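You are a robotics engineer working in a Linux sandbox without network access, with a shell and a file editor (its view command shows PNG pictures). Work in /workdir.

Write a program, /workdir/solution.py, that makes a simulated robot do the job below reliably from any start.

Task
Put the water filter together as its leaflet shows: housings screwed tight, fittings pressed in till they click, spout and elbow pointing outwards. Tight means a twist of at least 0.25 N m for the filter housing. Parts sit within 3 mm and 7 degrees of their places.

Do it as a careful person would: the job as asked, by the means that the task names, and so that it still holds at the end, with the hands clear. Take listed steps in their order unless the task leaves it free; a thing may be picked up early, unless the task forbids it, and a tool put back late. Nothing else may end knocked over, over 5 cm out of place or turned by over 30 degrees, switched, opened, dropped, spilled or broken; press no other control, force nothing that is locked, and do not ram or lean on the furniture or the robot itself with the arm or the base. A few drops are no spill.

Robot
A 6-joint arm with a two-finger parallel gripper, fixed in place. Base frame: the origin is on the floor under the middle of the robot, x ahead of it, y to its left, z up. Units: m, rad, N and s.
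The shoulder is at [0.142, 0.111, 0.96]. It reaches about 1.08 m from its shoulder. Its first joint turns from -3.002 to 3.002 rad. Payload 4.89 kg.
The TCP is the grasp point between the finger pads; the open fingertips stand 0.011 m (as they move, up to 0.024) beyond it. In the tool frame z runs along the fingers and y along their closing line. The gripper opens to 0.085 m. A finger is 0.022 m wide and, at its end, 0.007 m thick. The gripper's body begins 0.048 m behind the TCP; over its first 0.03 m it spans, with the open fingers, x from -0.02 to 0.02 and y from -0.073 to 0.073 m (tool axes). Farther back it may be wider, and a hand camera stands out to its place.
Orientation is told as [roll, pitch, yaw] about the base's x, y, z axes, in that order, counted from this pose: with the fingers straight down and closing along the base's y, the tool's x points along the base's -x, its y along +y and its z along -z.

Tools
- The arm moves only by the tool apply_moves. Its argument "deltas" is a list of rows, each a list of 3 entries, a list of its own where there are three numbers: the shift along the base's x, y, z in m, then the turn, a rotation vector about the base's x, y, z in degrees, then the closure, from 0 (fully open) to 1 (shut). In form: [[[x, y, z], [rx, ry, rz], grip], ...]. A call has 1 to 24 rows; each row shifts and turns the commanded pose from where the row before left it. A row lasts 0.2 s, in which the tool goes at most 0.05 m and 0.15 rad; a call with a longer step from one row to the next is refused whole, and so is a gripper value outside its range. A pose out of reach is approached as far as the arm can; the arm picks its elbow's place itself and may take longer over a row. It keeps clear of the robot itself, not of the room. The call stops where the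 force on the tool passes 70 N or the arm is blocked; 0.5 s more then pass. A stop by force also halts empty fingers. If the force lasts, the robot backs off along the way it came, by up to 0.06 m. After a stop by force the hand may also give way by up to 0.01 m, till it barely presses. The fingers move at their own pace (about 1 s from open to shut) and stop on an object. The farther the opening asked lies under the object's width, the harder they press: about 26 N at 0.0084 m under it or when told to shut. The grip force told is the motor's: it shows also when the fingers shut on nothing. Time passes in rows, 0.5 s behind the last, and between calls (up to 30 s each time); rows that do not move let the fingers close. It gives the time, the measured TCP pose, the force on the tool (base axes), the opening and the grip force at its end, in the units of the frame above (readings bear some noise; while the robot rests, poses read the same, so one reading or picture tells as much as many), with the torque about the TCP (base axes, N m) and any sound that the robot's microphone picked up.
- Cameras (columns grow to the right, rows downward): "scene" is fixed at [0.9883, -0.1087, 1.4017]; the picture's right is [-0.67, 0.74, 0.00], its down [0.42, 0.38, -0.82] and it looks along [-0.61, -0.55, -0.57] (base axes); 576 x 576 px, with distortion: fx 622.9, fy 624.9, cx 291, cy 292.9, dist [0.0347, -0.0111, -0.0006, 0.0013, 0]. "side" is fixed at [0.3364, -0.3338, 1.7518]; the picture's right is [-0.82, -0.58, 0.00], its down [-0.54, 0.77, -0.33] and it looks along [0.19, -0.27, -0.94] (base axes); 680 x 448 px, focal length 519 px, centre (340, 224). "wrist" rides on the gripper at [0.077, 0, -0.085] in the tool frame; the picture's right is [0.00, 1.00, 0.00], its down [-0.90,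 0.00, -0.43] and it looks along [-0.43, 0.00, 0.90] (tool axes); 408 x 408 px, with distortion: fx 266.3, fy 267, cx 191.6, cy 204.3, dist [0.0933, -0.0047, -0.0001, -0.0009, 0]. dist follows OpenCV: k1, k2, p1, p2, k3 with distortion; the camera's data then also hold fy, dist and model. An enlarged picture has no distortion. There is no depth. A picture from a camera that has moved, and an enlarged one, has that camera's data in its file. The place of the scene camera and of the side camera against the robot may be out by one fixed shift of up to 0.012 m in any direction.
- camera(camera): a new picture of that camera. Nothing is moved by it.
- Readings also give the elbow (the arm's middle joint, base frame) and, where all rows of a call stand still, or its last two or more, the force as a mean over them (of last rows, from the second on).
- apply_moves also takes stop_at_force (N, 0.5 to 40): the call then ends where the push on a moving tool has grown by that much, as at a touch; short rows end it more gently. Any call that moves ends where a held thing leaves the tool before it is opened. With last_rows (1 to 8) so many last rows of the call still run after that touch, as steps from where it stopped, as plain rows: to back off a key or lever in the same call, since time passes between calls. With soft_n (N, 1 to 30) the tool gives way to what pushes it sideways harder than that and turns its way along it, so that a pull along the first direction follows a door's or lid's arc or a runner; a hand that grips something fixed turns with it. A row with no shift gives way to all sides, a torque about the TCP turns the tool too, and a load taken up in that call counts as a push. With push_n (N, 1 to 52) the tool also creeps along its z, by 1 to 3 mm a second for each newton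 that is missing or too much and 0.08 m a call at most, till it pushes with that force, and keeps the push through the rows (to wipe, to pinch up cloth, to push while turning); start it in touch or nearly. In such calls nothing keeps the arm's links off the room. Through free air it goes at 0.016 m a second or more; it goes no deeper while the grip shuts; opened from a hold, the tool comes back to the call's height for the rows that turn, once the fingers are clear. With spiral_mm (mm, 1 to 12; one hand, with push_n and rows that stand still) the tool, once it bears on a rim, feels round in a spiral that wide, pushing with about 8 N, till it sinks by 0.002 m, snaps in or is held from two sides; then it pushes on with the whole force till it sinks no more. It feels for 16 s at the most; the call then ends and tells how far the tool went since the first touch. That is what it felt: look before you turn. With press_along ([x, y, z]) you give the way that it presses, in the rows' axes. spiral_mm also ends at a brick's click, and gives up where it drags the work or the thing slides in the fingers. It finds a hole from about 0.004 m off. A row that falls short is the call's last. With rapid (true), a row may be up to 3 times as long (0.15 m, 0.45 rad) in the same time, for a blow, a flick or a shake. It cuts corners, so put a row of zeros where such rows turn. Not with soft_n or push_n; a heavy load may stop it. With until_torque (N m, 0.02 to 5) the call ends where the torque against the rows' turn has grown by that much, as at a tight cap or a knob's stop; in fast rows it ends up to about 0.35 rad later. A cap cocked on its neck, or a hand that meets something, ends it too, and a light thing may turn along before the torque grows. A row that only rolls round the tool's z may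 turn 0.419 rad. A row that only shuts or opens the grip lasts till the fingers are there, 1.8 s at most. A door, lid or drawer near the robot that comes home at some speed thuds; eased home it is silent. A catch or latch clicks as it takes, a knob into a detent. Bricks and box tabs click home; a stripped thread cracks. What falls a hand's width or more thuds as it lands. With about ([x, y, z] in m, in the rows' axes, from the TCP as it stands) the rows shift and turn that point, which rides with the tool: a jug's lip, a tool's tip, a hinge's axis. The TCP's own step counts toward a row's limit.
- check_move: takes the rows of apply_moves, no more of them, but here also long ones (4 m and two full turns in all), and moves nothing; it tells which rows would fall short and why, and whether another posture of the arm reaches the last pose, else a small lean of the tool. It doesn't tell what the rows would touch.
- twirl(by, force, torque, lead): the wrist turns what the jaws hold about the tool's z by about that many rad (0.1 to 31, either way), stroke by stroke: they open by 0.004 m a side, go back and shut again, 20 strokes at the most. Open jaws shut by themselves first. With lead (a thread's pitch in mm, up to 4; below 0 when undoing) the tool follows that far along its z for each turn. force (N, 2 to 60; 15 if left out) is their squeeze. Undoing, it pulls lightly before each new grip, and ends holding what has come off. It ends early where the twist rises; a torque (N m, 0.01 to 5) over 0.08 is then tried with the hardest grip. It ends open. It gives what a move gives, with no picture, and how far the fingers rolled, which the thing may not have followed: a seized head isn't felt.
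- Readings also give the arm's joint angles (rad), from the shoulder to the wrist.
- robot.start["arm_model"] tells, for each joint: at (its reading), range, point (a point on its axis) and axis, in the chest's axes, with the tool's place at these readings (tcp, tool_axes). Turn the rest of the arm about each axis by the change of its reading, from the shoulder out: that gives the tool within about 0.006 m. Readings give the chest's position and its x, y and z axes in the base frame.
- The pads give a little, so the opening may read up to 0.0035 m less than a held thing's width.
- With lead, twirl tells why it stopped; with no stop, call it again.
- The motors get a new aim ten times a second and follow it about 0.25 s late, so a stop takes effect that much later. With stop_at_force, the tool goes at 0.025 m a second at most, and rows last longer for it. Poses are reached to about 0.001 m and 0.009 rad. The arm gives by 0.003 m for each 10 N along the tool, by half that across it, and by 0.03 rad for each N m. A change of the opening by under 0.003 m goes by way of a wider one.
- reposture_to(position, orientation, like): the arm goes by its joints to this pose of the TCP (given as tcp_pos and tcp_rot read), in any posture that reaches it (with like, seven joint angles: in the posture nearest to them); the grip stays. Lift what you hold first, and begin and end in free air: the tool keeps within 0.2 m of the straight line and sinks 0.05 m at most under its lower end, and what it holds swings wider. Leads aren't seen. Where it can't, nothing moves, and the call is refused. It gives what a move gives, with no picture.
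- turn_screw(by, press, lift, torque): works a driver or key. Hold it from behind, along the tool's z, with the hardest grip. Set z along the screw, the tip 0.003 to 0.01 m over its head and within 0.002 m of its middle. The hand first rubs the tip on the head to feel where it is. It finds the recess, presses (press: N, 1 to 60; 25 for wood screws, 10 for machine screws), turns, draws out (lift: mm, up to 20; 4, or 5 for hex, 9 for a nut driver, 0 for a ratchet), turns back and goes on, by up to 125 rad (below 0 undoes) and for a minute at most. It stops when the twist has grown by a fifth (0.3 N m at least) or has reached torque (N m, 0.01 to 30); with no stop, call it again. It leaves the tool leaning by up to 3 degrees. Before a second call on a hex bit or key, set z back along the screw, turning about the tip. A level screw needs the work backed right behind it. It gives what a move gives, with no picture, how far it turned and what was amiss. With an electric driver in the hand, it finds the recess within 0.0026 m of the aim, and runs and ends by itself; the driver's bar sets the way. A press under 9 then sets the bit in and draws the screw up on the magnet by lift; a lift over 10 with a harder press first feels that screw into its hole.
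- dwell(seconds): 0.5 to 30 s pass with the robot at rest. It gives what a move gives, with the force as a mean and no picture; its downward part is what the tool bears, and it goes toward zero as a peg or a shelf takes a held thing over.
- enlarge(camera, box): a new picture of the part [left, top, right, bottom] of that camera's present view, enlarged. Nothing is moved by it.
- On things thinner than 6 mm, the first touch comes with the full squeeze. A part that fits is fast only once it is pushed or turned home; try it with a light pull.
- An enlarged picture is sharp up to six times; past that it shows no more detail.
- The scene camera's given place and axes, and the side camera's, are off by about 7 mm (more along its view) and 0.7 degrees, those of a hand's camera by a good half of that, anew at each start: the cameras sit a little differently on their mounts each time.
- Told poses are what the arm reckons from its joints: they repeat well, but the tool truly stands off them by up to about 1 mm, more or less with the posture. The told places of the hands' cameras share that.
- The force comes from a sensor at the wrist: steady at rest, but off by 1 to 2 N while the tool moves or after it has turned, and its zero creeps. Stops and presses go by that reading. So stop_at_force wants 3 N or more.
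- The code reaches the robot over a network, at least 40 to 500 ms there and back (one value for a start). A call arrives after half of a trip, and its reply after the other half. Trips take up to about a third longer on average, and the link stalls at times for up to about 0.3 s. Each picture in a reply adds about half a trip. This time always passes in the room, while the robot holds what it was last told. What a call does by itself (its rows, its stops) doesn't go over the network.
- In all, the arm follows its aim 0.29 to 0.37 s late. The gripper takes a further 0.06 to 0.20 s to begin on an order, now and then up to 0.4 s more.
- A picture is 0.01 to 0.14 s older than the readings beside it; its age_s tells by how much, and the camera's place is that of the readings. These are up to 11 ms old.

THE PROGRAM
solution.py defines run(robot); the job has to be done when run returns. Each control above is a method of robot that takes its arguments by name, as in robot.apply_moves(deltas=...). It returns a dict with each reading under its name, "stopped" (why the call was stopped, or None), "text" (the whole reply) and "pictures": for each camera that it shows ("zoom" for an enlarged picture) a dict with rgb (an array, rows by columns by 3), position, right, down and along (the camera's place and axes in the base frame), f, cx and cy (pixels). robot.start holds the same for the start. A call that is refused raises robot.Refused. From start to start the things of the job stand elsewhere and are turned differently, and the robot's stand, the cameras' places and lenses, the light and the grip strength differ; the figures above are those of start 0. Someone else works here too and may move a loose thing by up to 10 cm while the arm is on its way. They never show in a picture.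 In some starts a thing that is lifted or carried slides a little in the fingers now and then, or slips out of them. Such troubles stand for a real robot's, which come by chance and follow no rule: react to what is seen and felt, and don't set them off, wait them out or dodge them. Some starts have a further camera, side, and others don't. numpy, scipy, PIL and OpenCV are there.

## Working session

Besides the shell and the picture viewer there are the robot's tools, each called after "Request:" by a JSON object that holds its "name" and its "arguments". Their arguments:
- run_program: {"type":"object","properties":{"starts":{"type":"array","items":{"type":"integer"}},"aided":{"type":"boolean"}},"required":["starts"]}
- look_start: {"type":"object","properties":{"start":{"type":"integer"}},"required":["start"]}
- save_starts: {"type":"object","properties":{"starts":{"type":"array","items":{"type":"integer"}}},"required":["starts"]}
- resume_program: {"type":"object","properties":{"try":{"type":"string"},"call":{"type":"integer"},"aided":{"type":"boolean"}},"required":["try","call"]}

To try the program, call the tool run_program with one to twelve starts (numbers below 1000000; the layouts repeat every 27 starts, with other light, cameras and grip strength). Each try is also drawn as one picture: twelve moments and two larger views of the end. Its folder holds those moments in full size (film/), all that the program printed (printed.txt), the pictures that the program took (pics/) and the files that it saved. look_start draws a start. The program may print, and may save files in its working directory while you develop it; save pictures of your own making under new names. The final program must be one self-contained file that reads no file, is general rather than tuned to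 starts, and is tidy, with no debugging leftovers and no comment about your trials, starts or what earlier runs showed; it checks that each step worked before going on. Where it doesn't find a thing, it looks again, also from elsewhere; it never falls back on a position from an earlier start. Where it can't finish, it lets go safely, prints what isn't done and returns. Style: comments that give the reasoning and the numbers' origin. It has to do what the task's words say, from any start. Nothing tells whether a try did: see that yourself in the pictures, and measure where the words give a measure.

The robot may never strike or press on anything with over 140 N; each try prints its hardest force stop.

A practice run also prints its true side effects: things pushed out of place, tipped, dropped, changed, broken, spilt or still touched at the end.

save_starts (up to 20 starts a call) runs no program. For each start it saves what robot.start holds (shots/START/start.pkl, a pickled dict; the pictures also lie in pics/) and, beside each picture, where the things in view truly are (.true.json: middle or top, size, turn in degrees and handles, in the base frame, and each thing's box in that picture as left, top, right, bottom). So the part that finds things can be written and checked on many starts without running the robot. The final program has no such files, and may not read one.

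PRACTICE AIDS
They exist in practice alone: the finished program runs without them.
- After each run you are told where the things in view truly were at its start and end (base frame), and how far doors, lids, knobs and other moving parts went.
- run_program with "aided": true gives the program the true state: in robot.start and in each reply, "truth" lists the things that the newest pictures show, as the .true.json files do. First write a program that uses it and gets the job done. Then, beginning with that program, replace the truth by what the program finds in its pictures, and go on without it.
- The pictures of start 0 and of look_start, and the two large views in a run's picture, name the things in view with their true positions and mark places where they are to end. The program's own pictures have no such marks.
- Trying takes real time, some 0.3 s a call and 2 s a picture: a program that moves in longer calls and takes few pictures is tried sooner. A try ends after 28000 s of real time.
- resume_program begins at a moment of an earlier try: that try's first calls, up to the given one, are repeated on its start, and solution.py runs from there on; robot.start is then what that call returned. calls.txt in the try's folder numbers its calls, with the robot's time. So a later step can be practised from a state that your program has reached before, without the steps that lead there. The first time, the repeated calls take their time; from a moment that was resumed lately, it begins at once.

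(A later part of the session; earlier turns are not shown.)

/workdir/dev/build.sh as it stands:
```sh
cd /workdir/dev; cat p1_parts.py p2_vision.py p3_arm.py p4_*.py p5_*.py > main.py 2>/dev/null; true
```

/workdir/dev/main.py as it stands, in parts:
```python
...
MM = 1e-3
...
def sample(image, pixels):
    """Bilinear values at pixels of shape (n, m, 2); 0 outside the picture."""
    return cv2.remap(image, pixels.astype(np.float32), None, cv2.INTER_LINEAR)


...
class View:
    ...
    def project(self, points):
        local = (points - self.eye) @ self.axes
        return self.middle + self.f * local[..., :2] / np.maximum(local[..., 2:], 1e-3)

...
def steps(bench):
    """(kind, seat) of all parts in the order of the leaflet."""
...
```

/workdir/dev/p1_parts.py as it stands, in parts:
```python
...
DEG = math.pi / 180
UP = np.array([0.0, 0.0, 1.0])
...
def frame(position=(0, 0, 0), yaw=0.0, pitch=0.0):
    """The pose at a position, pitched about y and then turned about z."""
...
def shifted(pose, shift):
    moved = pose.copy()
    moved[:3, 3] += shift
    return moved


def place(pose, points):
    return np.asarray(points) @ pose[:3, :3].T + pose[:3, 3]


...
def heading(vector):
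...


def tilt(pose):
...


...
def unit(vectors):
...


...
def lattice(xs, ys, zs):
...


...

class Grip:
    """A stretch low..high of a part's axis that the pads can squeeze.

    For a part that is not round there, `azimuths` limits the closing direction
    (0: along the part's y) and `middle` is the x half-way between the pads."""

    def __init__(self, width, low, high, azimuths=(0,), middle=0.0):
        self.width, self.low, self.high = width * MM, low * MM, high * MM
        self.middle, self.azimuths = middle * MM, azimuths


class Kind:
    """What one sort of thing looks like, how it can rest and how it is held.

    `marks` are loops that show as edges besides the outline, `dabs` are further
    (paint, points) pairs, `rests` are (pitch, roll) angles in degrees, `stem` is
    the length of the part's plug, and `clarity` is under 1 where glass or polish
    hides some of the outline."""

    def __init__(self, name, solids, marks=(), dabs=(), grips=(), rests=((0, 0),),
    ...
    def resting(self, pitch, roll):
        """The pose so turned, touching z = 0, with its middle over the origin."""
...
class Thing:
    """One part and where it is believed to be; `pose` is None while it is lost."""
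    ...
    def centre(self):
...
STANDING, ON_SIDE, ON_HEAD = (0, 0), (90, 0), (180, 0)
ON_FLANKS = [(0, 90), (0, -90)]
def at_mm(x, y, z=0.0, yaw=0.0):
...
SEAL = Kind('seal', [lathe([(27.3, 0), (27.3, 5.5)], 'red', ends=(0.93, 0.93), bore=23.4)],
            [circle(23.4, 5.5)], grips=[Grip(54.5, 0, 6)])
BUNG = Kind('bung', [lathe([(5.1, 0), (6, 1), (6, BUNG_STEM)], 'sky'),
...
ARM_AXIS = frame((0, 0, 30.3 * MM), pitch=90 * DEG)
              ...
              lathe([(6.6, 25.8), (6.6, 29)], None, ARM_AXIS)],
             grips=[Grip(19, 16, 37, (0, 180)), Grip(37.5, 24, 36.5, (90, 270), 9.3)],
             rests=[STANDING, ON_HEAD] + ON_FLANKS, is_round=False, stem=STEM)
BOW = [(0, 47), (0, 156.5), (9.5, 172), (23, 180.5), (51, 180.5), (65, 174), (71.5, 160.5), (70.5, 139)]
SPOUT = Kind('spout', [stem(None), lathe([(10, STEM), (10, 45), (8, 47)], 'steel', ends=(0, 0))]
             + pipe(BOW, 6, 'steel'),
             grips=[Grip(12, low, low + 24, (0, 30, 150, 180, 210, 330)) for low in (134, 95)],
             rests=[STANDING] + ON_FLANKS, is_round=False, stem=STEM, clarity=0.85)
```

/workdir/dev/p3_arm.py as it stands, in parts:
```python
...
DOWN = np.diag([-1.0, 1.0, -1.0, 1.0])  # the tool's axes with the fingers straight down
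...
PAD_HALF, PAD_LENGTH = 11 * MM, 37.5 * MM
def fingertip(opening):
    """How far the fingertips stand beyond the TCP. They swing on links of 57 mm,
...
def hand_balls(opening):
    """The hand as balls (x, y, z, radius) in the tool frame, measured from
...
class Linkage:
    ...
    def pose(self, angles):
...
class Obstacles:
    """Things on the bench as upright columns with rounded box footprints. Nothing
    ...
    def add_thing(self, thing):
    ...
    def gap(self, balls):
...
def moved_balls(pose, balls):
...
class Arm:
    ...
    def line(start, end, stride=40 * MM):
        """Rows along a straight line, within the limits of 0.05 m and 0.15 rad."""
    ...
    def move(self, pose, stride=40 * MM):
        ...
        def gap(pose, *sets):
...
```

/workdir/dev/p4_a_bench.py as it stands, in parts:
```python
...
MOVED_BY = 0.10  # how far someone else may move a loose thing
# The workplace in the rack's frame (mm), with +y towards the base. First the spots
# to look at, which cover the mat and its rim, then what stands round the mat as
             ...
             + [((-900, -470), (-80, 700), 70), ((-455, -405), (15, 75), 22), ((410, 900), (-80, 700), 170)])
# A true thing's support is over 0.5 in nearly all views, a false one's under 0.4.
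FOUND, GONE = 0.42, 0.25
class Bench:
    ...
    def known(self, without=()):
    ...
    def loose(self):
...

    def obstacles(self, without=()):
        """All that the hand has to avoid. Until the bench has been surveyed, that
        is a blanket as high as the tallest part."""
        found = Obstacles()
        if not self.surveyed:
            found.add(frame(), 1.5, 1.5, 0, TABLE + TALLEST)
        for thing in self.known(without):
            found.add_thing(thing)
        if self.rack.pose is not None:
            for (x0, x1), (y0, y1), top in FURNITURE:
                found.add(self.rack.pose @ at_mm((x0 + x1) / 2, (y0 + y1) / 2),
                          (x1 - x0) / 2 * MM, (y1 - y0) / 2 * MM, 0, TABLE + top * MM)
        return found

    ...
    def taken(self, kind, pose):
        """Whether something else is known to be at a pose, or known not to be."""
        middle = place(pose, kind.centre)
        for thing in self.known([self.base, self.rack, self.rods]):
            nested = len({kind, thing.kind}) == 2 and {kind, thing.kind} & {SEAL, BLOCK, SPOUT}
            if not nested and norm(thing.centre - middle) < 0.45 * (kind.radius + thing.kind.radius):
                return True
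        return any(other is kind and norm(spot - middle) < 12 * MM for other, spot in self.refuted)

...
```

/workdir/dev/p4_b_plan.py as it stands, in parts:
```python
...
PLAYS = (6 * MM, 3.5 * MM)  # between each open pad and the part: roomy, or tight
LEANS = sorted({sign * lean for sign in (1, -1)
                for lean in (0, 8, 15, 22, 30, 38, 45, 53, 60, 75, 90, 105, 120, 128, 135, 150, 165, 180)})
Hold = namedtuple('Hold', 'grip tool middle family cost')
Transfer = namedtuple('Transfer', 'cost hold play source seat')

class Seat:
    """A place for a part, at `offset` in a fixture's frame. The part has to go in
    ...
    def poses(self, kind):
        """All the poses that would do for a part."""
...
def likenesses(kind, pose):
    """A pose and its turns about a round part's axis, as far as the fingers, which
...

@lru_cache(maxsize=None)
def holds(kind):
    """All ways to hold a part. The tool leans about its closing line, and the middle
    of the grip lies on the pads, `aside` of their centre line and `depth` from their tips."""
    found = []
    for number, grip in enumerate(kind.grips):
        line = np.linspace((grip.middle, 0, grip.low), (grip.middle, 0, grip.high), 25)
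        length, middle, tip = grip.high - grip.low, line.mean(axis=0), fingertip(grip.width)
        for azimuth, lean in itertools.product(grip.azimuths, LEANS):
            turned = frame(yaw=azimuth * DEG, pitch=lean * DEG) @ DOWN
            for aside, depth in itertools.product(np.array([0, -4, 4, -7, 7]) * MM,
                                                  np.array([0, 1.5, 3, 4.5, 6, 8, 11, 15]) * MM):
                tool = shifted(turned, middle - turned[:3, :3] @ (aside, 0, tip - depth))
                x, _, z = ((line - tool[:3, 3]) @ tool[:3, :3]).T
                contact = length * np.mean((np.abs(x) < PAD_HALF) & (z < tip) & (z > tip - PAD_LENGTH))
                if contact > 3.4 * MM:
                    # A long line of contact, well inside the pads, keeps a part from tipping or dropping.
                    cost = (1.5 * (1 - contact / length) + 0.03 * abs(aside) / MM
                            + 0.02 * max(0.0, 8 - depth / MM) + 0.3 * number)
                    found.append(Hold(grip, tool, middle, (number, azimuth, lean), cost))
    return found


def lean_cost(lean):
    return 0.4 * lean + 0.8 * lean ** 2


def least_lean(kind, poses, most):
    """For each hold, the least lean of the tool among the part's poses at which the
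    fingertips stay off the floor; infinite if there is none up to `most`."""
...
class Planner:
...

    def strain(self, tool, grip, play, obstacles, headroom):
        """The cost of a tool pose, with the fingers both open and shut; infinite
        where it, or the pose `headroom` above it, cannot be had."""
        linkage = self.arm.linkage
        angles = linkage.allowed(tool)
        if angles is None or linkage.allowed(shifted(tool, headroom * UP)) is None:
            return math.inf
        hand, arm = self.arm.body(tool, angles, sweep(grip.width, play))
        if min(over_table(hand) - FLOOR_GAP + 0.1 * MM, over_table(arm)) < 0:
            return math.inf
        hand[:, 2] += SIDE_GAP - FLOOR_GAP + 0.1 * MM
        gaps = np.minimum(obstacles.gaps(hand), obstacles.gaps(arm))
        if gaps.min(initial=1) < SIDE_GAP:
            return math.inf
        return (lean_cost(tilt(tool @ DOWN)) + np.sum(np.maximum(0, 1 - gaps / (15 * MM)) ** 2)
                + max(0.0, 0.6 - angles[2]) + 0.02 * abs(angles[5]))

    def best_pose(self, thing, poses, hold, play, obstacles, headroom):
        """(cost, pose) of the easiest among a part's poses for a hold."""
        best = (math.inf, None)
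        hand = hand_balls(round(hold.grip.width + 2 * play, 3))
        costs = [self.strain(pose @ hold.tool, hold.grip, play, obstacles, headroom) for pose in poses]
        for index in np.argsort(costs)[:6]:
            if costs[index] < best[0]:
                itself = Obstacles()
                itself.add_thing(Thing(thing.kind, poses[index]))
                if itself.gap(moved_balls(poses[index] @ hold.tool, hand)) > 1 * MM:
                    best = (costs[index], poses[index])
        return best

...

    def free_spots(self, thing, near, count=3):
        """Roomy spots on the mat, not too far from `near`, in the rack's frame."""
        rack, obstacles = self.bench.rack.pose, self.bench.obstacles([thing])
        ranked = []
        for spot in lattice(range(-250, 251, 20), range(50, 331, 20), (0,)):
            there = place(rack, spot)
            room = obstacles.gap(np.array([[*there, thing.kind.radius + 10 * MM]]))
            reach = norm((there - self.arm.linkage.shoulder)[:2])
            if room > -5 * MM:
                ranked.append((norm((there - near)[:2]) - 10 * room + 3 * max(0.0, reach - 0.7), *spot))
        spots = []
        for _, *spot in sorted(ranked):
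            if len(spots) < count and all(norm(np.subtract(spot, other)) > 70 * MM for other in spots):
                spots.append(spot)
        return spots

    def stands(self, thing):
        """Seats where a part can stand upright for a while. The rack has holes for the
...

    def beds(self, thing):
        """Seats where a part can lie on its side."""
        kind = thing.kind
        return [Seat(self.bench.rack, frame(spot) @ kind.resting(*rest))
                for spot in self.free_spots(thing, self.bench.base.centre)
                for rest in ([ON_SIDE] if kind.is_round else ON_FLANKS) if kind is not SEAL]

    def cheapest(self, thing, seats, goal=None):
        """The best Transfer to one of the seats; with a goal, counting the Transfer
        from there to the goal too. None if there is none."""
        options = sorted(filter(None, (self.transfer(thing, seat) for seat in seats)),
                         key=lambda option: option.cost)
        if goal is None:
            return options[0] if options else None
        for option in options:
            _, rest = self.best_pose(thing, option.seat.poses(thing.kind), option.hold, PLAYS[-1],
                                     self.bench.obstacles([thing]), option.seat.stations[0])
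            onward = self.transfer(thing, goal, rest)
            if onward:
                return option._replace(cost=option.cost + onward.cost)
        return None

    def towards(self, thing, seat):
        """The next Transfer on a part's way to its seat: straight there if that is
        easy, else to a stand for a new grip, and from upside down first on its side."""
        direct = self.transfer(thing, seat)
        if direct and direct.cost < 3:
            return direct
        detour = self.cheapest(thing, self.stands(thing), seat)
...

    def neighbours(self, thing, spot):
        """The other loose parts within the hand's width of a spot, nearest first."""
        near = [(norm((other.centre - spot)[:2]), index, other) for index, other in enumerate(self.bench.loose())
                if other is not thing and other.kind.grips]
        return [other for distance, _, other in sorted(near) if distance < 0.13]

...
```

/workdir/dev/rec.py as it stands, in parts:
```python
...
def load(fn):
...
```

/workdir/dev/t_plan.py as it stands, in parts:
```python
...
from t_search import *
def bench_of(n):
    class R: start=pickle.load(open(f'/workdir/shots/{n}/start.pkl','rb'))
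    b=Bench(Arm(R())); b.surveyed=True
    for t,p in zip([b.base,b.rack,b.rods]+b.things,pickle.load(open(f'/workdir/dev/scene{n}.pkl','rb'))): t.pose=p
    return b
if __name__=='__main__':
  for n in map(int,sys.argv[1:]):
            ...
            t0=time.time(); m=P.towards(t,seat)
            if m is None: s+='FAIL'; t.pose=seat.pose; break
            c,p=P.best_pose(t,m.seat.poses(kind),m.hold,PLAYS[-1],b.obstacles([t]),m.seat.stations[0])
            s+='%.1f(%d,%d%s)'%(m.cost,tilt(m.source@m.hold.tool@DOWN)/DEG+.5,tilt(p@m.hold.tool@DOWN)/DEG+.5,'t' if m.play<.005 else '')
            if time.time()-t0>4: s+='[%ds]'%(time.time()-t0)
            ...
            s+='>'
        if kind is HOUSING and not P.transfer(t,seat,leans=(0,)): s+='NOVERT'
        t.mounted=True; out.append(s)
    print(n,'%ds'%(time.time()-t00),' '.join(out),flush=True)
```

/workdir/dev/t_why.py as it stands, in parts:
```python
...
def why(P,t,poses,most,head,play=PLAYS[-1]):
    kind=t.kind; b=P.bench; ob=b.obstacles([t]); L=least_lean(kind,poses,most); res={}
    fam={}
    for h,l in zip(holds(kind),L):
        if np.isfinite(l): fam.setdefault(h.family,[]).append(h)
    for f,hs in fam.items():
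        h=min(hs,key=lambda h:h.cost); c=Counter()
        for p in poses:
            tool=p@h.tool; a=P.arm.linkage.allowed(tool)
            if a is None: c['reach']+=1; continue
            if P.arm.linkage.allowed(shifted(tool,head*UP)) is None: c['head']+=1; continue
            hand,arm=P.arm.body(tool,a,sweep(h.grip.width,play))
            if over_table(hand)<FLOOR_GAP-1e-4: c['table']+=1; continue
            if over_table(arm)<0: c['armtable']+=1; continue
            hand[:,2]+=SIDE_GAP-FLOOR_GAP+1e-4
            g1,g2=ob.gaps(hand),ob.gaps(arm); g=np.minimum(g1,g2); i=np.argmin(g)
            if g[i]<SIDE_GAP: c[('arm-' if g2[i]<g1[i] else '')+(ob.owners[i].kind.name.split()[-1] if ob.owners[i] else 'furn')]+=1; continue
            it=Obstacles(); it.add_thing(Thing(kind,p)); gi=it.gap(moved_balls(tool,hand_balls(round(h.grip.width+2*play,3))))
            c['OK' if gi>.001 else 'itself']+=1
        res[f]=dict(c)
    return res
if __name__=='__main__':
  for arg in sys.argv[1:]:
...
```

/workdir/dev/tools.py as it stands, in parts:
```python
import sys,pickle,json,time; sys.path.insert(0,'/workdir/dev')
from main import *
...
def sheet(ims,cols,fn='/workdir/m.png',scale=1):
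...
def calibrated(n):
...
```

View /workdir/m.png

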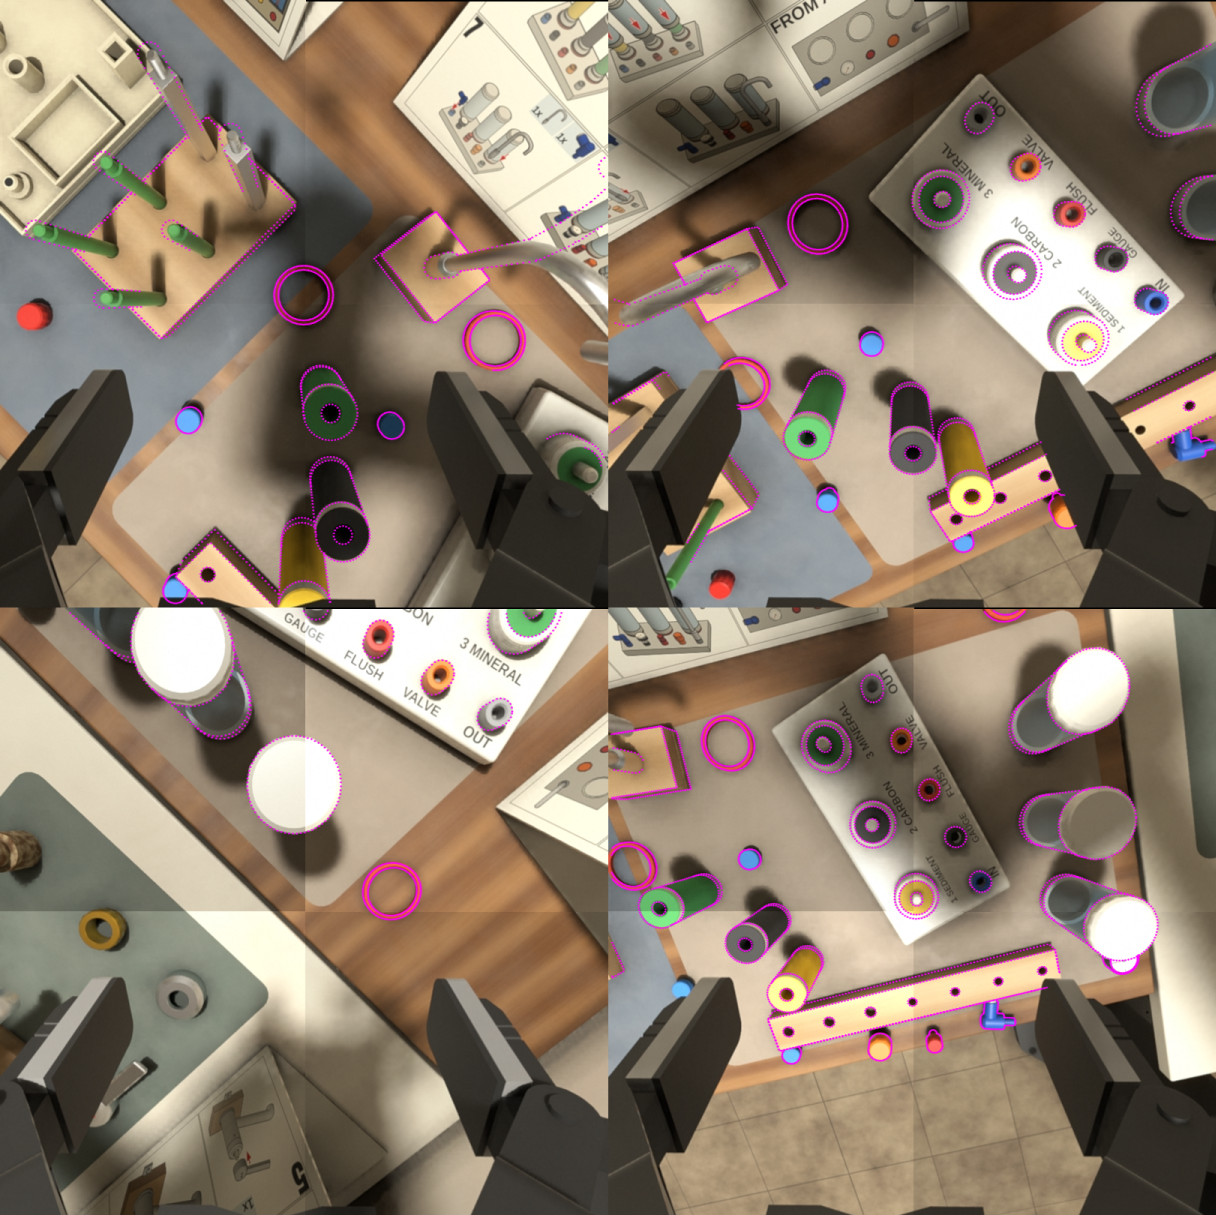

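```bash
cd /workdir/dev; cat > /tmp/x.py <<'EOF'
import sys; sys.path.insert(0,'/workdir/dev')
from tools import *
ims=[]
for n in (0,1,3,8,9,14):
    V,base,T=calibrated(n); W=[v for v in V if v.f<300]
    rack=pickle.load(open(f'/workdir/dev/scene{n}.pkl','rb'))[1]
    x,y=np.meshgrid(np.arange(-600,600,1.5),np.arange(620,250,-1.5)); P=place(rack,np.dstack([x,y,0*x])*MM)
    acc=0;ws=1e-6
    for v in W:
        px=v.project(P).astype(np.float32); w=sample(v.free,px)*unit(v.eye-P)[...,2]**30
        acc=acc+w[...,None]*sample(v.rgb,px); ws=ws+w
    im=np.ascontiguousarray((acc/ws[...,None]).astype(np.uint8))
    for gx in range(-500,600,100): cv2.line(im,(int((gx+600)/1.5),0),(int((gx+600)/1.5),400),(0,255,255),1); cv2.putText(im,str(gx),(int((gx+600)/1.5)+2,240),0,.4,(255,255,0))
    for gy in (300,400,500): cv2.line(im,(0,int((620-gy)/1.5)),(800,int((620-gy)/1.5)),(0,255,255),1); cv2.putText(im,str(gy),(0,int((620-gy)/1.5)),0,.4,(255,255,0))
    ims.append(im)
sheet(ims,2)
EOF
OMP_NUM_THREADS=1 python /tmp/x.py
```

```text
(no output)
```

View /workdir/m.png

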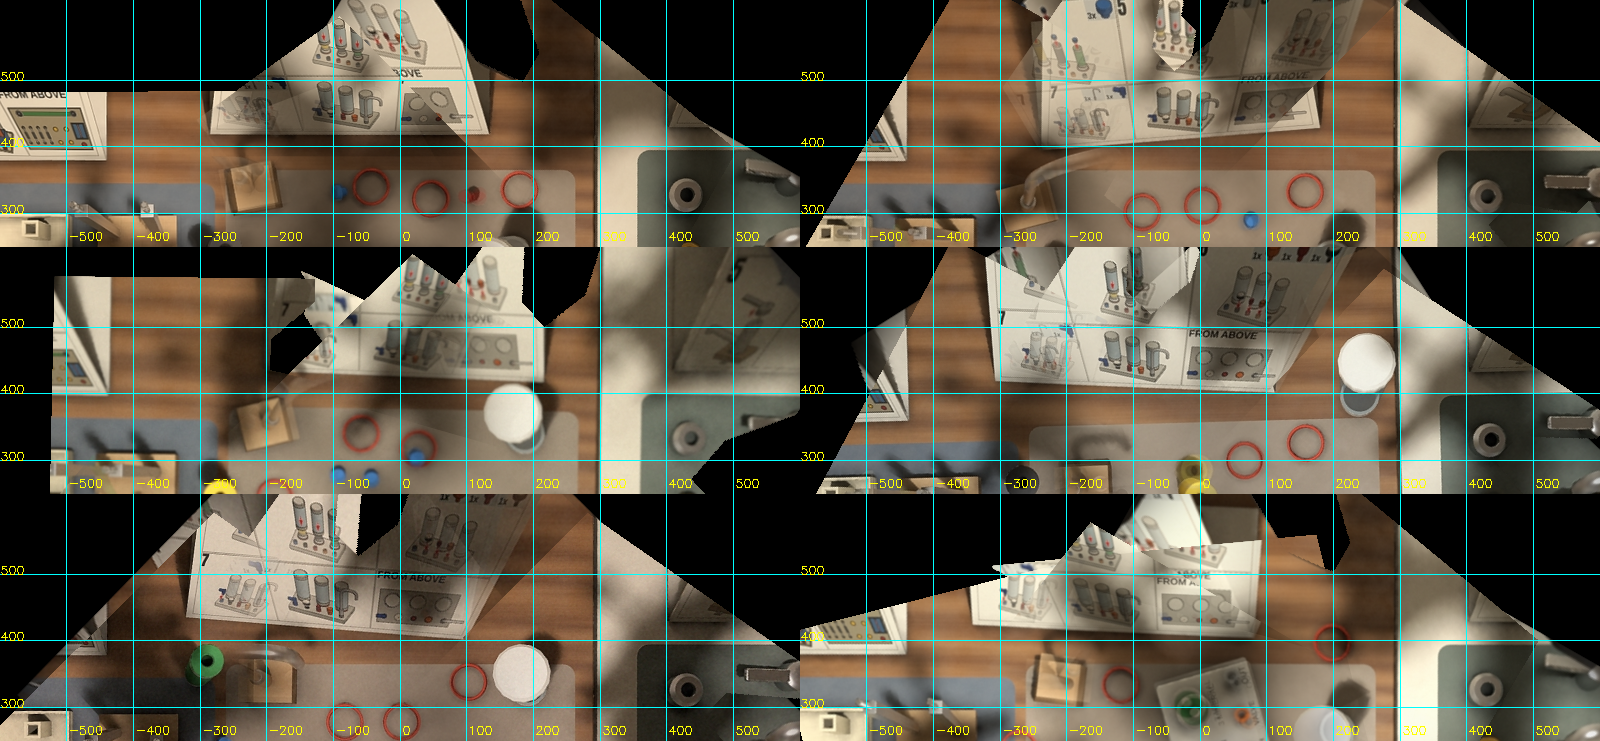

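```bash
cd /workdir/dev; python - <<'EOF'
s=open('p1_parts.py').read()
a=s.index("class Grip:"); b=s.index("class Kind:")
s=s[:a]+'''class Grip:
    """A stretch low..high of an axis of a part, where the pads can squeeze it.

    The axis is the z of the frame `axes`, and the fingers close along its y, turned
    by one of the `azimuths`. A grip that is not `firm` lies off the line of the
    part's stem: it carries the part, but cannot press it home."""

    def __init__(self, width, low, high, azimuths=(0,), axes=np.eye(4), firm=True):
        self.width, self.low, self.high = width * MM, low * MM, high * MM
        self.azimuths, self.axes, self.firm = azimuths, axes, firm


'''+s[b:]
s=s.replace("grips=[Grip(19, 16, 37, (0, 180)), Grip(37.5, 24, 36.5, (90, 270), 9.3)],",
"grips=[Grip(19, 16, 37, (0, 180)), Grip(37.5, 24, 36.5, (90, 270), at_mm(9.3, 0)),\n                    Grip(19, 14.5, 21, (90, 270), firm=False), Grip(16, 13, 25.5, (90, 270), ARM_AXIS, False)],")
s=s.replace("grips=[Grip(12, low, low + 24, (0, 30, 150, 180, 210, 330)) for low in (134, 95)],",
"grips=[Grip(12, 134, 158, (0, 20, 160, 180, 200, 340)),\n                    Grip(12, 22, 46, (0, 20, 40, 140, 160, 180, 200, 220, 320, 340), BOW_AXIS, False)],")
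s=s.replace("SPOUT = Kind(","BOW_AXIS = frame((0, 0, 180.5 * MM), pitch=90 * DEG)\nSPOUT = Kind(")
s=s.replace("grips=[Grip(54.5, 0, 6)]","grips=[Grip(54.5, 0, 5.8)]")
open('p1_parts.py','w').write(s)

s=open('p4_b_plan.py').read()
a=s.index("@lru_cache(maxsize=None)\ndef holds"); b=s.index("def lean_cost")
s=s[:a]+'''@lru_cache(maxsize=None)
def holds(kind):
    """All ways to hold a part. The tool leans about its closing line, and the middle
    of the grip lies `aside` of the pads' centre line and `depth` from their tips."""
    found = []
    asides, depths = lattice((0, -4, 4, -7, 7, -9.5, 9.5), (0, 0.7, 1.5, 2.2, 3, 4.5, 6, 8, 11, 15), (0,)).T[:2]
    for number, grip in enumerate(kind.grips):
        line = place(grip.axes, np.outer(np.linspace(grip.low, grip.high, 25), UP))
        length, middle, tip = grip.high - grip.low, line.mean(axis=0), fingertip(grip.width)
        spots = np.column_stack([asides, 0 * asides, tip - depths])
        for azimuth, lean in itertools.product(grip.azimuths, LEANS):
            turned = grip.axes @ frame(yaw=azimuth * DEG, pitch=lean * DEG) @ DOWN
            x, _, z = (spots[:, None] + (line - middle) @ turned[:3, :3]).T
            contacts = length * np.mean((np.abs(x) < PAD_HALF) & (z < tip) & (z > tip - PAD_LENGTH), axis=0)
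            # A long line of contact, well inside the pads, keeps a part from tipping or dropping.
            costs = 1.5 * (1 - contacts / length) + 30 * np.abs(asides) + 20 * np.maximum(0, 8 * MM - depths)
            for spot, cost in zip(spots[contacts > 3.2 * MM], costs[contacts > 3.2 * MM]):
                tool = shifted(turned, middle - turned[:3, :3] @ spot - turned[:3, 3])
                found.append(Hold(grip, tool, middle, (number, azimuth, lean), cost + 0.3 * number))
    return found


def headroom(kind, pose, hold):
    """How far the hand has to rise from a part for its fingertips to clear it."""
    tips = place(pose @ hold.tool, [(x, 0, fingertip(hold.grip.width)) for x in (-PAD_HALF, PAD_HALF)])
    return place(pose, kind.points)[:, 2].max() - tips[:, 2].min() + 12 * MM


'''+s[b:]
a=s.index("    def best_pose("); b=s.index("    def free_spots")
s=s[:a]+'''    def best_pose(self, kind, poses, hold, play, obstacles, rise=0.0):
        """(cost, pose) of the easiest among a part's poses for a hold. The hand must
        be able to rise clear of the part, and at least by `rise`."""
        rise = max(rise, headroom(kind, poses[0], hold))
        costs = [self.strain(pose @ hold.tool, hold.grip, play, obstacles, rise) for pose in poses]
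        hand = hand_balls(hold.grip.width + 2 * play).copy()
        hand[:, 3] = np.maximum(0, hand[:, 3] - 3 * MM)  # the part's own place is known well
        for index in np.argsort(costs)[:6]:
            itself = Obstacles()
            itself.add_thing(Thing(kind, poses[index]))
            if costs[index] < math.inf and itself.gap(moved_balls(poses[index] @ hold.tool, hand)) > 1.5 * MM:
                return costs[index], poses[index]
        return math.inf, None

    def transfer(self, thing, seat, source=None, without=(), only=None):
        """The best Transfer of a thing (as if at `source`) to a seat, or None. With no
        seat, the part is to stay where it is. `only` picks out the holds to try."""
        kind = thing.kind
        sources = likenesses(kind, thing.pose if source is None else source)
        targets = seat.poses(kind) if seat else sources
        obstacles = self.bench.obstacles([thing, *without])
        bounds = (np.array([hold.cost for hold in holds(kind)])
                  + lean_cost(least_lean(kind, sources, 62 * DEG)) + lean_cost(least_lean(kind, targets, 93 * DEG)))
        best, tried = Transfer(math.inf, None, None, None, None, seat), Counter()
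        for index in np.argsort(bounds):
            hold = holds(kind)[index]
            if bounds[index] >= best.cost:
                break
            tried[hold.family] += 1
            too_weak = not hold.grip.firm and (not seat or seat.force > 6)
            if tried[hold.family] > 3 or too_weak or only and not only(hold):
                continue
            for extra, play in zip((0, 0.5), PLAYS):
                taking, start = self.best_pose(kind, sources, hold, play, obstacles)
                cost, end = hold.cost + extra + taking, start
                if seat and cost < best.cost:
                    setting, end = self.best_pose(kind, targets, hold, PLAYS[-1], obstacles, seat.stations[0])
                    cost += setting
                if cost < best.cost:
                    best = Transfer(cost, hold, play, start, end, seat)
        return best if best.hold else None

'''+s[b:]
s=s.replace("'cost hold play source seat'","'cost hold play source target seat'")
a=s.index("    def beds("); b=s.index("    def neighbours")
s=s[:a]+'''    def beds(self, thing):
        """Seats where a part can lie on its side. A round one may be let go at 112
        degrees already: it falls back on its head only from beyond 124."""
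        kind = thing.kind
        return [Seat(self.bench.rack, frame(spot) @ kind.resting(*rest))
                for spot in self.free_spots(thing, self.bench.base.centre)
                for rest in ([ON_SIDE, (112, 0)] if kind.is_round else ON_FLANKS) if kind.stem]

    def options(self, thing, seats):
        return sorted(filter(None, (self.transfer(thing, seat) for seat in seats)), key=lambda move: move.cost)

    def towards(self, thing, seat):
        """The next Transfer on a part's way to its seat, or None: straight there if
        that is easy, else to a stand for a new grip, else just out into the open."""
        direct = self.transfer(thing, seat)
        if direct and direct.cost < 4:
            return direct
        for detour in self.options(thing, self.stands(thing)):
            onward = self.transfer(thing, seat, detour.target)
            if onward:
                return direct if direct and direct.cost < detour.cost + onward.cost else detour
        return direct or next(iter(self.options(thing, self.beds(thing))), None)

    def aside(self, thing):
        """A Transfer that gets a part out of the way, or None."""
        return next(iter(self.options(thing, self.stands(thing)) or self.options(thing, self.beds(thing))), None)

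'''+s[b:]
s=s.replace("def strain(self, tool, grip, play, obstacles, headroom):","def strain(self, tool, grip, play, obstacles, rise):").replace("where it, or the pose `headroom` above it","where it, or the pose `rise` above it").replace("shifted(tool, headroom * UP)","shifted(tool, rise * UP)")
open('p4_b_plan.py','w').write(s)

s=open('p4_a_bench.py').read()
a=s.index("# The workplace in the rack's frame"); b=s.index("# A true thing's support")
s=s[:a]+'''# The workplace in the rack's frame (mm), with +y towards the base: the spots to look
# at, which cover the mat and its rim, and the usual place of the board of rods.
SURVEY = ((-330, 50), (-330, 280), (-50, 300), (230, 280), (230, 50), (-50, 30))
RODS_AT = (-388, 198)
# What the other jobs keep beside the mat, as (x range, y range, top).
FURNITURE = [((-900, -470), (-80, 700), 70), ((-455, -405), (15, 75), 22), ((410, 900), (-80, 700), 170)]
# The x ranges in which the leaflets may stand. They lean back from y = 390 on.
LEAFLETS, LEAFLET_FOOT = ((-900, -430), (-350, 225), (400, 900)), 390
'''+s[b:]
s=s.replace('''            for (x0, x1), (y0, y1), top in FURNITURE:
''','''            for (x0, x1), (y0, y1), top in self.furniture():
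''')
s=s.replace('''    def obstacles(self, without=()):''','''    def furniture(self):
        """Boxes for what stands round the mat, with the leaflets as flights of steps.
        A part that lies level with a leaflet shows that the leaflet ends before it."""
        boxes = list(FURNITURE)
        for left, right in LEAFLETS:
            for thing in self.loose():
                x, y, _ = place(inv(self.rack.pose) @ thing.pose, thing.kind.solids[0].points).T / MM
                if y.max() > LEAFLET_FOOT + 15 and left < x.mean() < right:
                    left, right = (left, x.min() - 20) if x.mean() > (left + right) / 2 else (x.max() + 20, right)
            boxes += [((left, right), (LEAFLET_FOOT + 15 * k, 700), 30 + 30 * k) for k in range(9)]
        return boxes

    def obstacles(self, without=()):''')
s=s.replace('''        middle = place(pose, kind.centre)
        for thing in self.known([self.base, self.rack, self.rods]):''','''        middle = place(pose, kind.centre)
        x, y, _ = place(inv(self.rack.pose), middle) / MM
        if any(x0 < x < x1 and y0 < y < y1 for (x0, x1), (y0, y1), _ in FURNITURE):
            return True
        for thing in self.known([self.base, self.rack, self.rods]):''')
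open('p4_a_bench.py','w').write(s)

s=open('t_plan.py').read()
s=s.replace("            c,p=P.best_pose(t,m.seat.poses(kind),m.hold,PLAYS[-1],b.obstacles([t]),m.seat.stations[0])\n","            p=m.target\n")
s=s.replace("P.transfer(t,seat,leans=(0,))","P.transfer(t,None,only=lambda h:h.family[2]==0)").replace("s+='>'","s+='>' if m.seat.depth else '_>'")
s=s.replace("t.mounted=True; out.append(s)","t.mounted=True; out+=[s] if len(s)>15 else []")
open('t_plan.py','w').write(s)
EOF
sh build.sh; export OMP_NUM_THREADS=1; (timeout 500 python t_plan.py 0 1 2 3 5 6 > /tmp/a.txt 2>&1 & timeout 500 python t_plan.py 8 9 10 11 14 15 > /tmp/b.txt 2>&1; wait); cat /tmp/a.txt /tmp/b.txt | sed 's/mete:0.4(15,15) //; s/stop:1..(22,22) //; s/valv:1..(15,15) //'
```

```text
0 14s bung:2.1(30,38)_>0.9(23,23)_>0.4(16,16)_>0.4(16,16)_> elbo:0.7(15,15)_>2.5(30,60)>2.3(22,22)
1 7s spou:1.7(38,37)>0.0(0,0)
2 9s spou:2.2(46,45)>0.0(0,0) elbo:2.5(30,60)>2.3(22,22)
3 9s spou:2.7(53,52)>0.7(22,22)
5 10s seal:UNDER 3.9(38,38) bung:2.1(30,38)_>0.5(16,16)_>0.1(7,7)_>0.1(7,7)_>
6 14s bung:2.1(45,23)_>0.6(8,8)_>0.1(7,7)_>0.1(7,7)_> elbo:2.5(30,60)>2.3(22,22)
8 7s elbo:2.0(30,30)_>2.8(15,75)>1.3(15,15)
9 7s 
10 12s seal:UNDER 1.7(0,0) bung:2.0(15,53)_>0.2(8,8)_>0.1(8,8)_>0.1(8,8)_> none:housing spou:2.1(47,45)>0.0(0,0) elbo:0.3(0,0)_>2.8(15,75)>1.3(15,15)
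11 12s elbo:0.7(0,0)_>0.3(0,0)_>0.3(0,0)_>0.3(0,0)_>
14 6s 
15 15s bung:2.0(45,23)_>0.8(23,23)_>0.4(16,16)_>0.1(7,7)_> spou:2.1(46,45)>0.0(0,0) elbo:2.8(45,45)_>0.3(0,0)_>3.4(30,60)>1.9(30,30)
```

```bash
cd /workdir/dev; python - <<'EOF'
s=open('t_plan.py').read()
s=s.replace("out+=[s] if len(s)>15 else []","out+=[s] if len(s)>15 or 'FAIL' in s else []")
s=s.replace("            t.pose=p\n","            t.pose=p\n            if kind.is_round and tilt(p)>1: t.pose=frame((*t.centre[:2],TABLE),heading(p[:3,2]))@kind.rests[1]\n")
s=s.replace("if m is None: s+='FAIL';","if m is None and DEBUG: import t_why; print(s,' pick',t_why.why(P,t,likenesses(kind,t.pose),62*DEG,.03),'\\n put',t_why.why(P,t,seat.poses(kind),93*DEG,seat.stations[0]))\n            if m is None: s+='FAIL';").replace("def bench_of","import os; DEBUG=os.environ.get('D')\ndef bench_of")
open('t_plan.py','w').write(s)
s=open('t_why.py').read()
s=s.replace("it=Obstacles(); it.add_thing(Thing(kind,p)); gi=it.gap(moved_balls(tool,hand_balls(round(h.grip.width+2*play,3))))","it=Obstacles(); it.add_thing(Thing(kind,p)); hb=hand_balls(round(h.grip.width+2*play,3)).copy(); hb[:,3]=np.maximum(0,hb[:,3]-.003); gi=it.gap(moved_balls(tool,hb))")
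s=s.replace("    return res\n","    out={}\n    for f,c in res.items(): out.setdefault((f[:2],'/'.join(sorted(c))),[]).append(f[2])\n    return '; '.join('%d,%d %s %s'%(*k[0],k[1],sorted(v) if len(v)<3 else '%d..%d'%(min(v),max(v))) for k,v in sorted(out.items()))\n")
open('t_why.py','w').write(s)
EOF
export OMP_NUM_THREADS=1; (timeout 500 python t_plan.py 0 1 2 3 5 6 > /tmp/a.txt 2>&1 & timeout 500 python t_plan.py 8 9 10 11 14 15 > /tmp/b.txt 2>&1; wait); cat /tmp/a.txt /tmp/b.txt | sed 's/mete:0.4(15,15) //; s/stop:1..(22,22) //; s/valv:1..(15,15) //'; D=1 python t_plan.py 1 9 14| cut -c1-1300
```

```text
0 13s bung:2.1(30,38)_>0.6(28,0)_>2.7(17,45) spou:FAIL elbo:0.7(15,15)_>2.5(30,60)>2.3(22,22)
1 7s spou:1.7(38,37)>0.0(0,0) elbo:FAIL
2 9s spou:2.2(46,45)>0.0(0,0) elbo:2.5(30,60)>2.3(22,22)
3 8s spou:2.7(53,52)>0.7(22,22) elbo:FAIL
5 9s seal:UNDER 3.9(38,38) bung:2.1(30,38)_>5.2(13,75t) elbo:FAIL
6 12s bung:2.1(45,23)_>0.8(13,15)_>2.5(17,45) elbo:2.5(30,60)>2.3(22,22)
8 7s elbo:2.0(30,30)_>2.8(15,75)>1.3(15,15)
9 6s elbo:FAIL
10 9s seal:UNDER 1.7(0,0) bung:2.0(15,53)_>3.4(13,75) none:housing spou:2.1(47,45)>0.0(0,0) elbo:0.3(0,0)_>2.8(15,75)>1.3(15,15)
11 11s seal:FAIL valv:FAIL spou:FAIL elbo:0.7(0,0)_>0.3(0,0)_>0.3(0,0)_>0.3(0,0)_>
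14 5s elbo:FAIL
15 11s bung:2.0(45,23)_>0.5(28,0)_>2.5(17,45) spou:2.1(46,45)>0.0(0,0) elbo:2.8(45,45)_>0.3(0,0)_>3.4(30,60)>1.9(30,30)
elbo:  pick 1,90 rack -135..-30; 1,90 table [-150]; 1,270 armtable [150]; 1,270 rack 45..135; 1,270 reach [30]; 1,270 table [38]; 2,90 itself -135..-45; 2,90 rack [-38, -30]; 2,90 table [-150]; 2,270 itself 45..150; 2,270 reach [30]; 2,270 table [38]; 3,90 rack -135..-30; 3,90 table [-150]; 3,270 rack 45..150; 3,270 table [30, 38] 
 put 0,0 OK 22..38; 0,0 arm-spout -60..-38; 0,0 housing -30..15; 0,0 reach 45..90; 0,0 table [-90, -75]; 0,180 OK -38..-22; 0,180 arm-spout 38..60; 0,180 armtable [75]; 0,180 housing -15..30; 0,180 reach -90..90; 1,90 OK 30..60; 1,90 armtable [75]; 1,90 head [-45]; 1,90 housing -38..22; 1,90 reach -90..90; 1,270 OK -60..-15; 1,270 head [45]; 1,270 housing -8..38; 1,270 reach 53..90; 1,270 table [-90, -75]; 2,90 armtable [75]; 2,90 housing -45..22; 2,90 itself 30..60; 2,90 reach -90..90; 2,270 housing -15..45; 2,270 itself -60..-22; 2,270 reach 53..90; 2,270 table [-90, -75]
1 7s spou:1.7(38,37)>0.0(0,0) elbo:FAIL
elbo:  pick 1,90 housing -53..-30; 1,90 rack -135..-60; 1,90 table [-150]; 1,270 housing [45, 53]; 1,270 rack 60..150; 1,270 table [30, 38]; 2,90 housing -53..-30; 2,90 rack -135..-60; 2,90 table [-150]; 2,270 housing [45]; 2,270 meter [53, 60]; 2,270 rack 75..150; 2,270 table [30, 38]; 3,90 rack -135..-30; 3,90 table [-150]; 3,270 rack 45..150; 3,270 table [30, 38] 
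 put 0,0 OK 22..60; 0,0 arm-rods [75]; 0,0 arm-spout [-60, -53]; 0,0 housing -45..15; 0,0 reach [-90]; 0,0 table [-75, 90]; 0,180 OK -60..-22; 0,180 arm-spout 53..75; 0,180 housing -15..45; 0,180 reach [-90]; 0,180 table [-75, 90]; 1,90 reach -90..90; 1,270 OK -60..-15; 1,270 housing -8..75; 1,270 reach [-90, -75]; 1,270 table [90]; 2,90 reach -90..90; 2,270 housing -15..75; 2,270 itself -60..-22; 2,270 reach [-90, -75]; 2,270 table [90]
9 6s elbo:FAIL
elbo:  pick 1,90 rack -135..-30; 1,90 table [-150]; 1,270 rack 45..150; 1,270 table [30, 38]; 2,90 itself -135..-38; 2,90 rack [-30]; 2,90 table [-150]; 2,270 itself 53..150; 2,270 rack [45]; 2,270 table [30, 38]; 3,90 rack -135..-30; 3,90 table [-150]; 3,270 base [45]; 3,270 rack 53..150; 3,270 table [30, 38] 
 put 0,0 reach -90..90; 0,180 OK -60..-22; 0,180 arm-spout [53]; 0,180 housing -15..45; 0,180 reach -90..90; 0,180 table [-75]; 1,90 OK 30..60; 1,90 arm-furn [75]; 1,90 housing -60..22; 1,90 reach [-90]; 1,90 table [-75, 90]; 1,270 OK -60..-15; 1,270 housing -8..75; 1,270 reach [-90, 90]; 1,270 table [-75]; 2,90 arm-furn [75]; 2,90 housing -60..22; 2,90 itself 30..60; 2,90 reach [-90]; 2,90 table [-75, 90]; 2,270 housing -15..75; 2,270 itself -60..-22; 2,270 reach [-90, 90]; 2,270 table [-75]
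14 5s elbo:FAIL
```

```bash
cd /workdir/dev; cat > t_top.py <<'EOF'
from t_plan import *
def top(b,centre,half=.09,px=360,extra=()):
    im=np.full((px,px,3),255,np.uint8); R=inv(b.rack.pose); c=place(R,centre)
    f=lambda P:((place(R,P)-c)[:,:2]*(1,-1)/half*px/2+px/2).astype(np.int32)
    for t in b.known():
        for s in t.kind.solids: cv2.polylines(im,[cv2.convexHull(f(place(t.pose,s.points)))],True,(0,0,0) if t.kind is not ELBOW else (0,0,255),1,cv2.LINE_AA)
    u=f(b.arm.linkage.shoulder[None])[0]-px//2; u=u/norm(u)*60+px//2; cv2.arrowedLine(im,(px//2,px//2),tuple(int(a) for a in u),(255,0,0))
    cv2.rectangle(im,(0,0),(px-1,px-1),(128,128,128))
    return im
if __name__=='__main__':
    ims=[]
    for n in STARTS:
        b=bench_of(n); t=[t for t in b.things if t.kind is ELBOW][0]; im=top(b,t.centre,px=300); cv2.putText(im,'%d y%+.0f'%(n,t.pose[2,1]),(4,14),0,.5,(0,128,0)); ims.append(im)
    sheet(ims,4)
EOF
OMP_NUM_THREADS=1 python t_top.py
```

```text
(no output)
```

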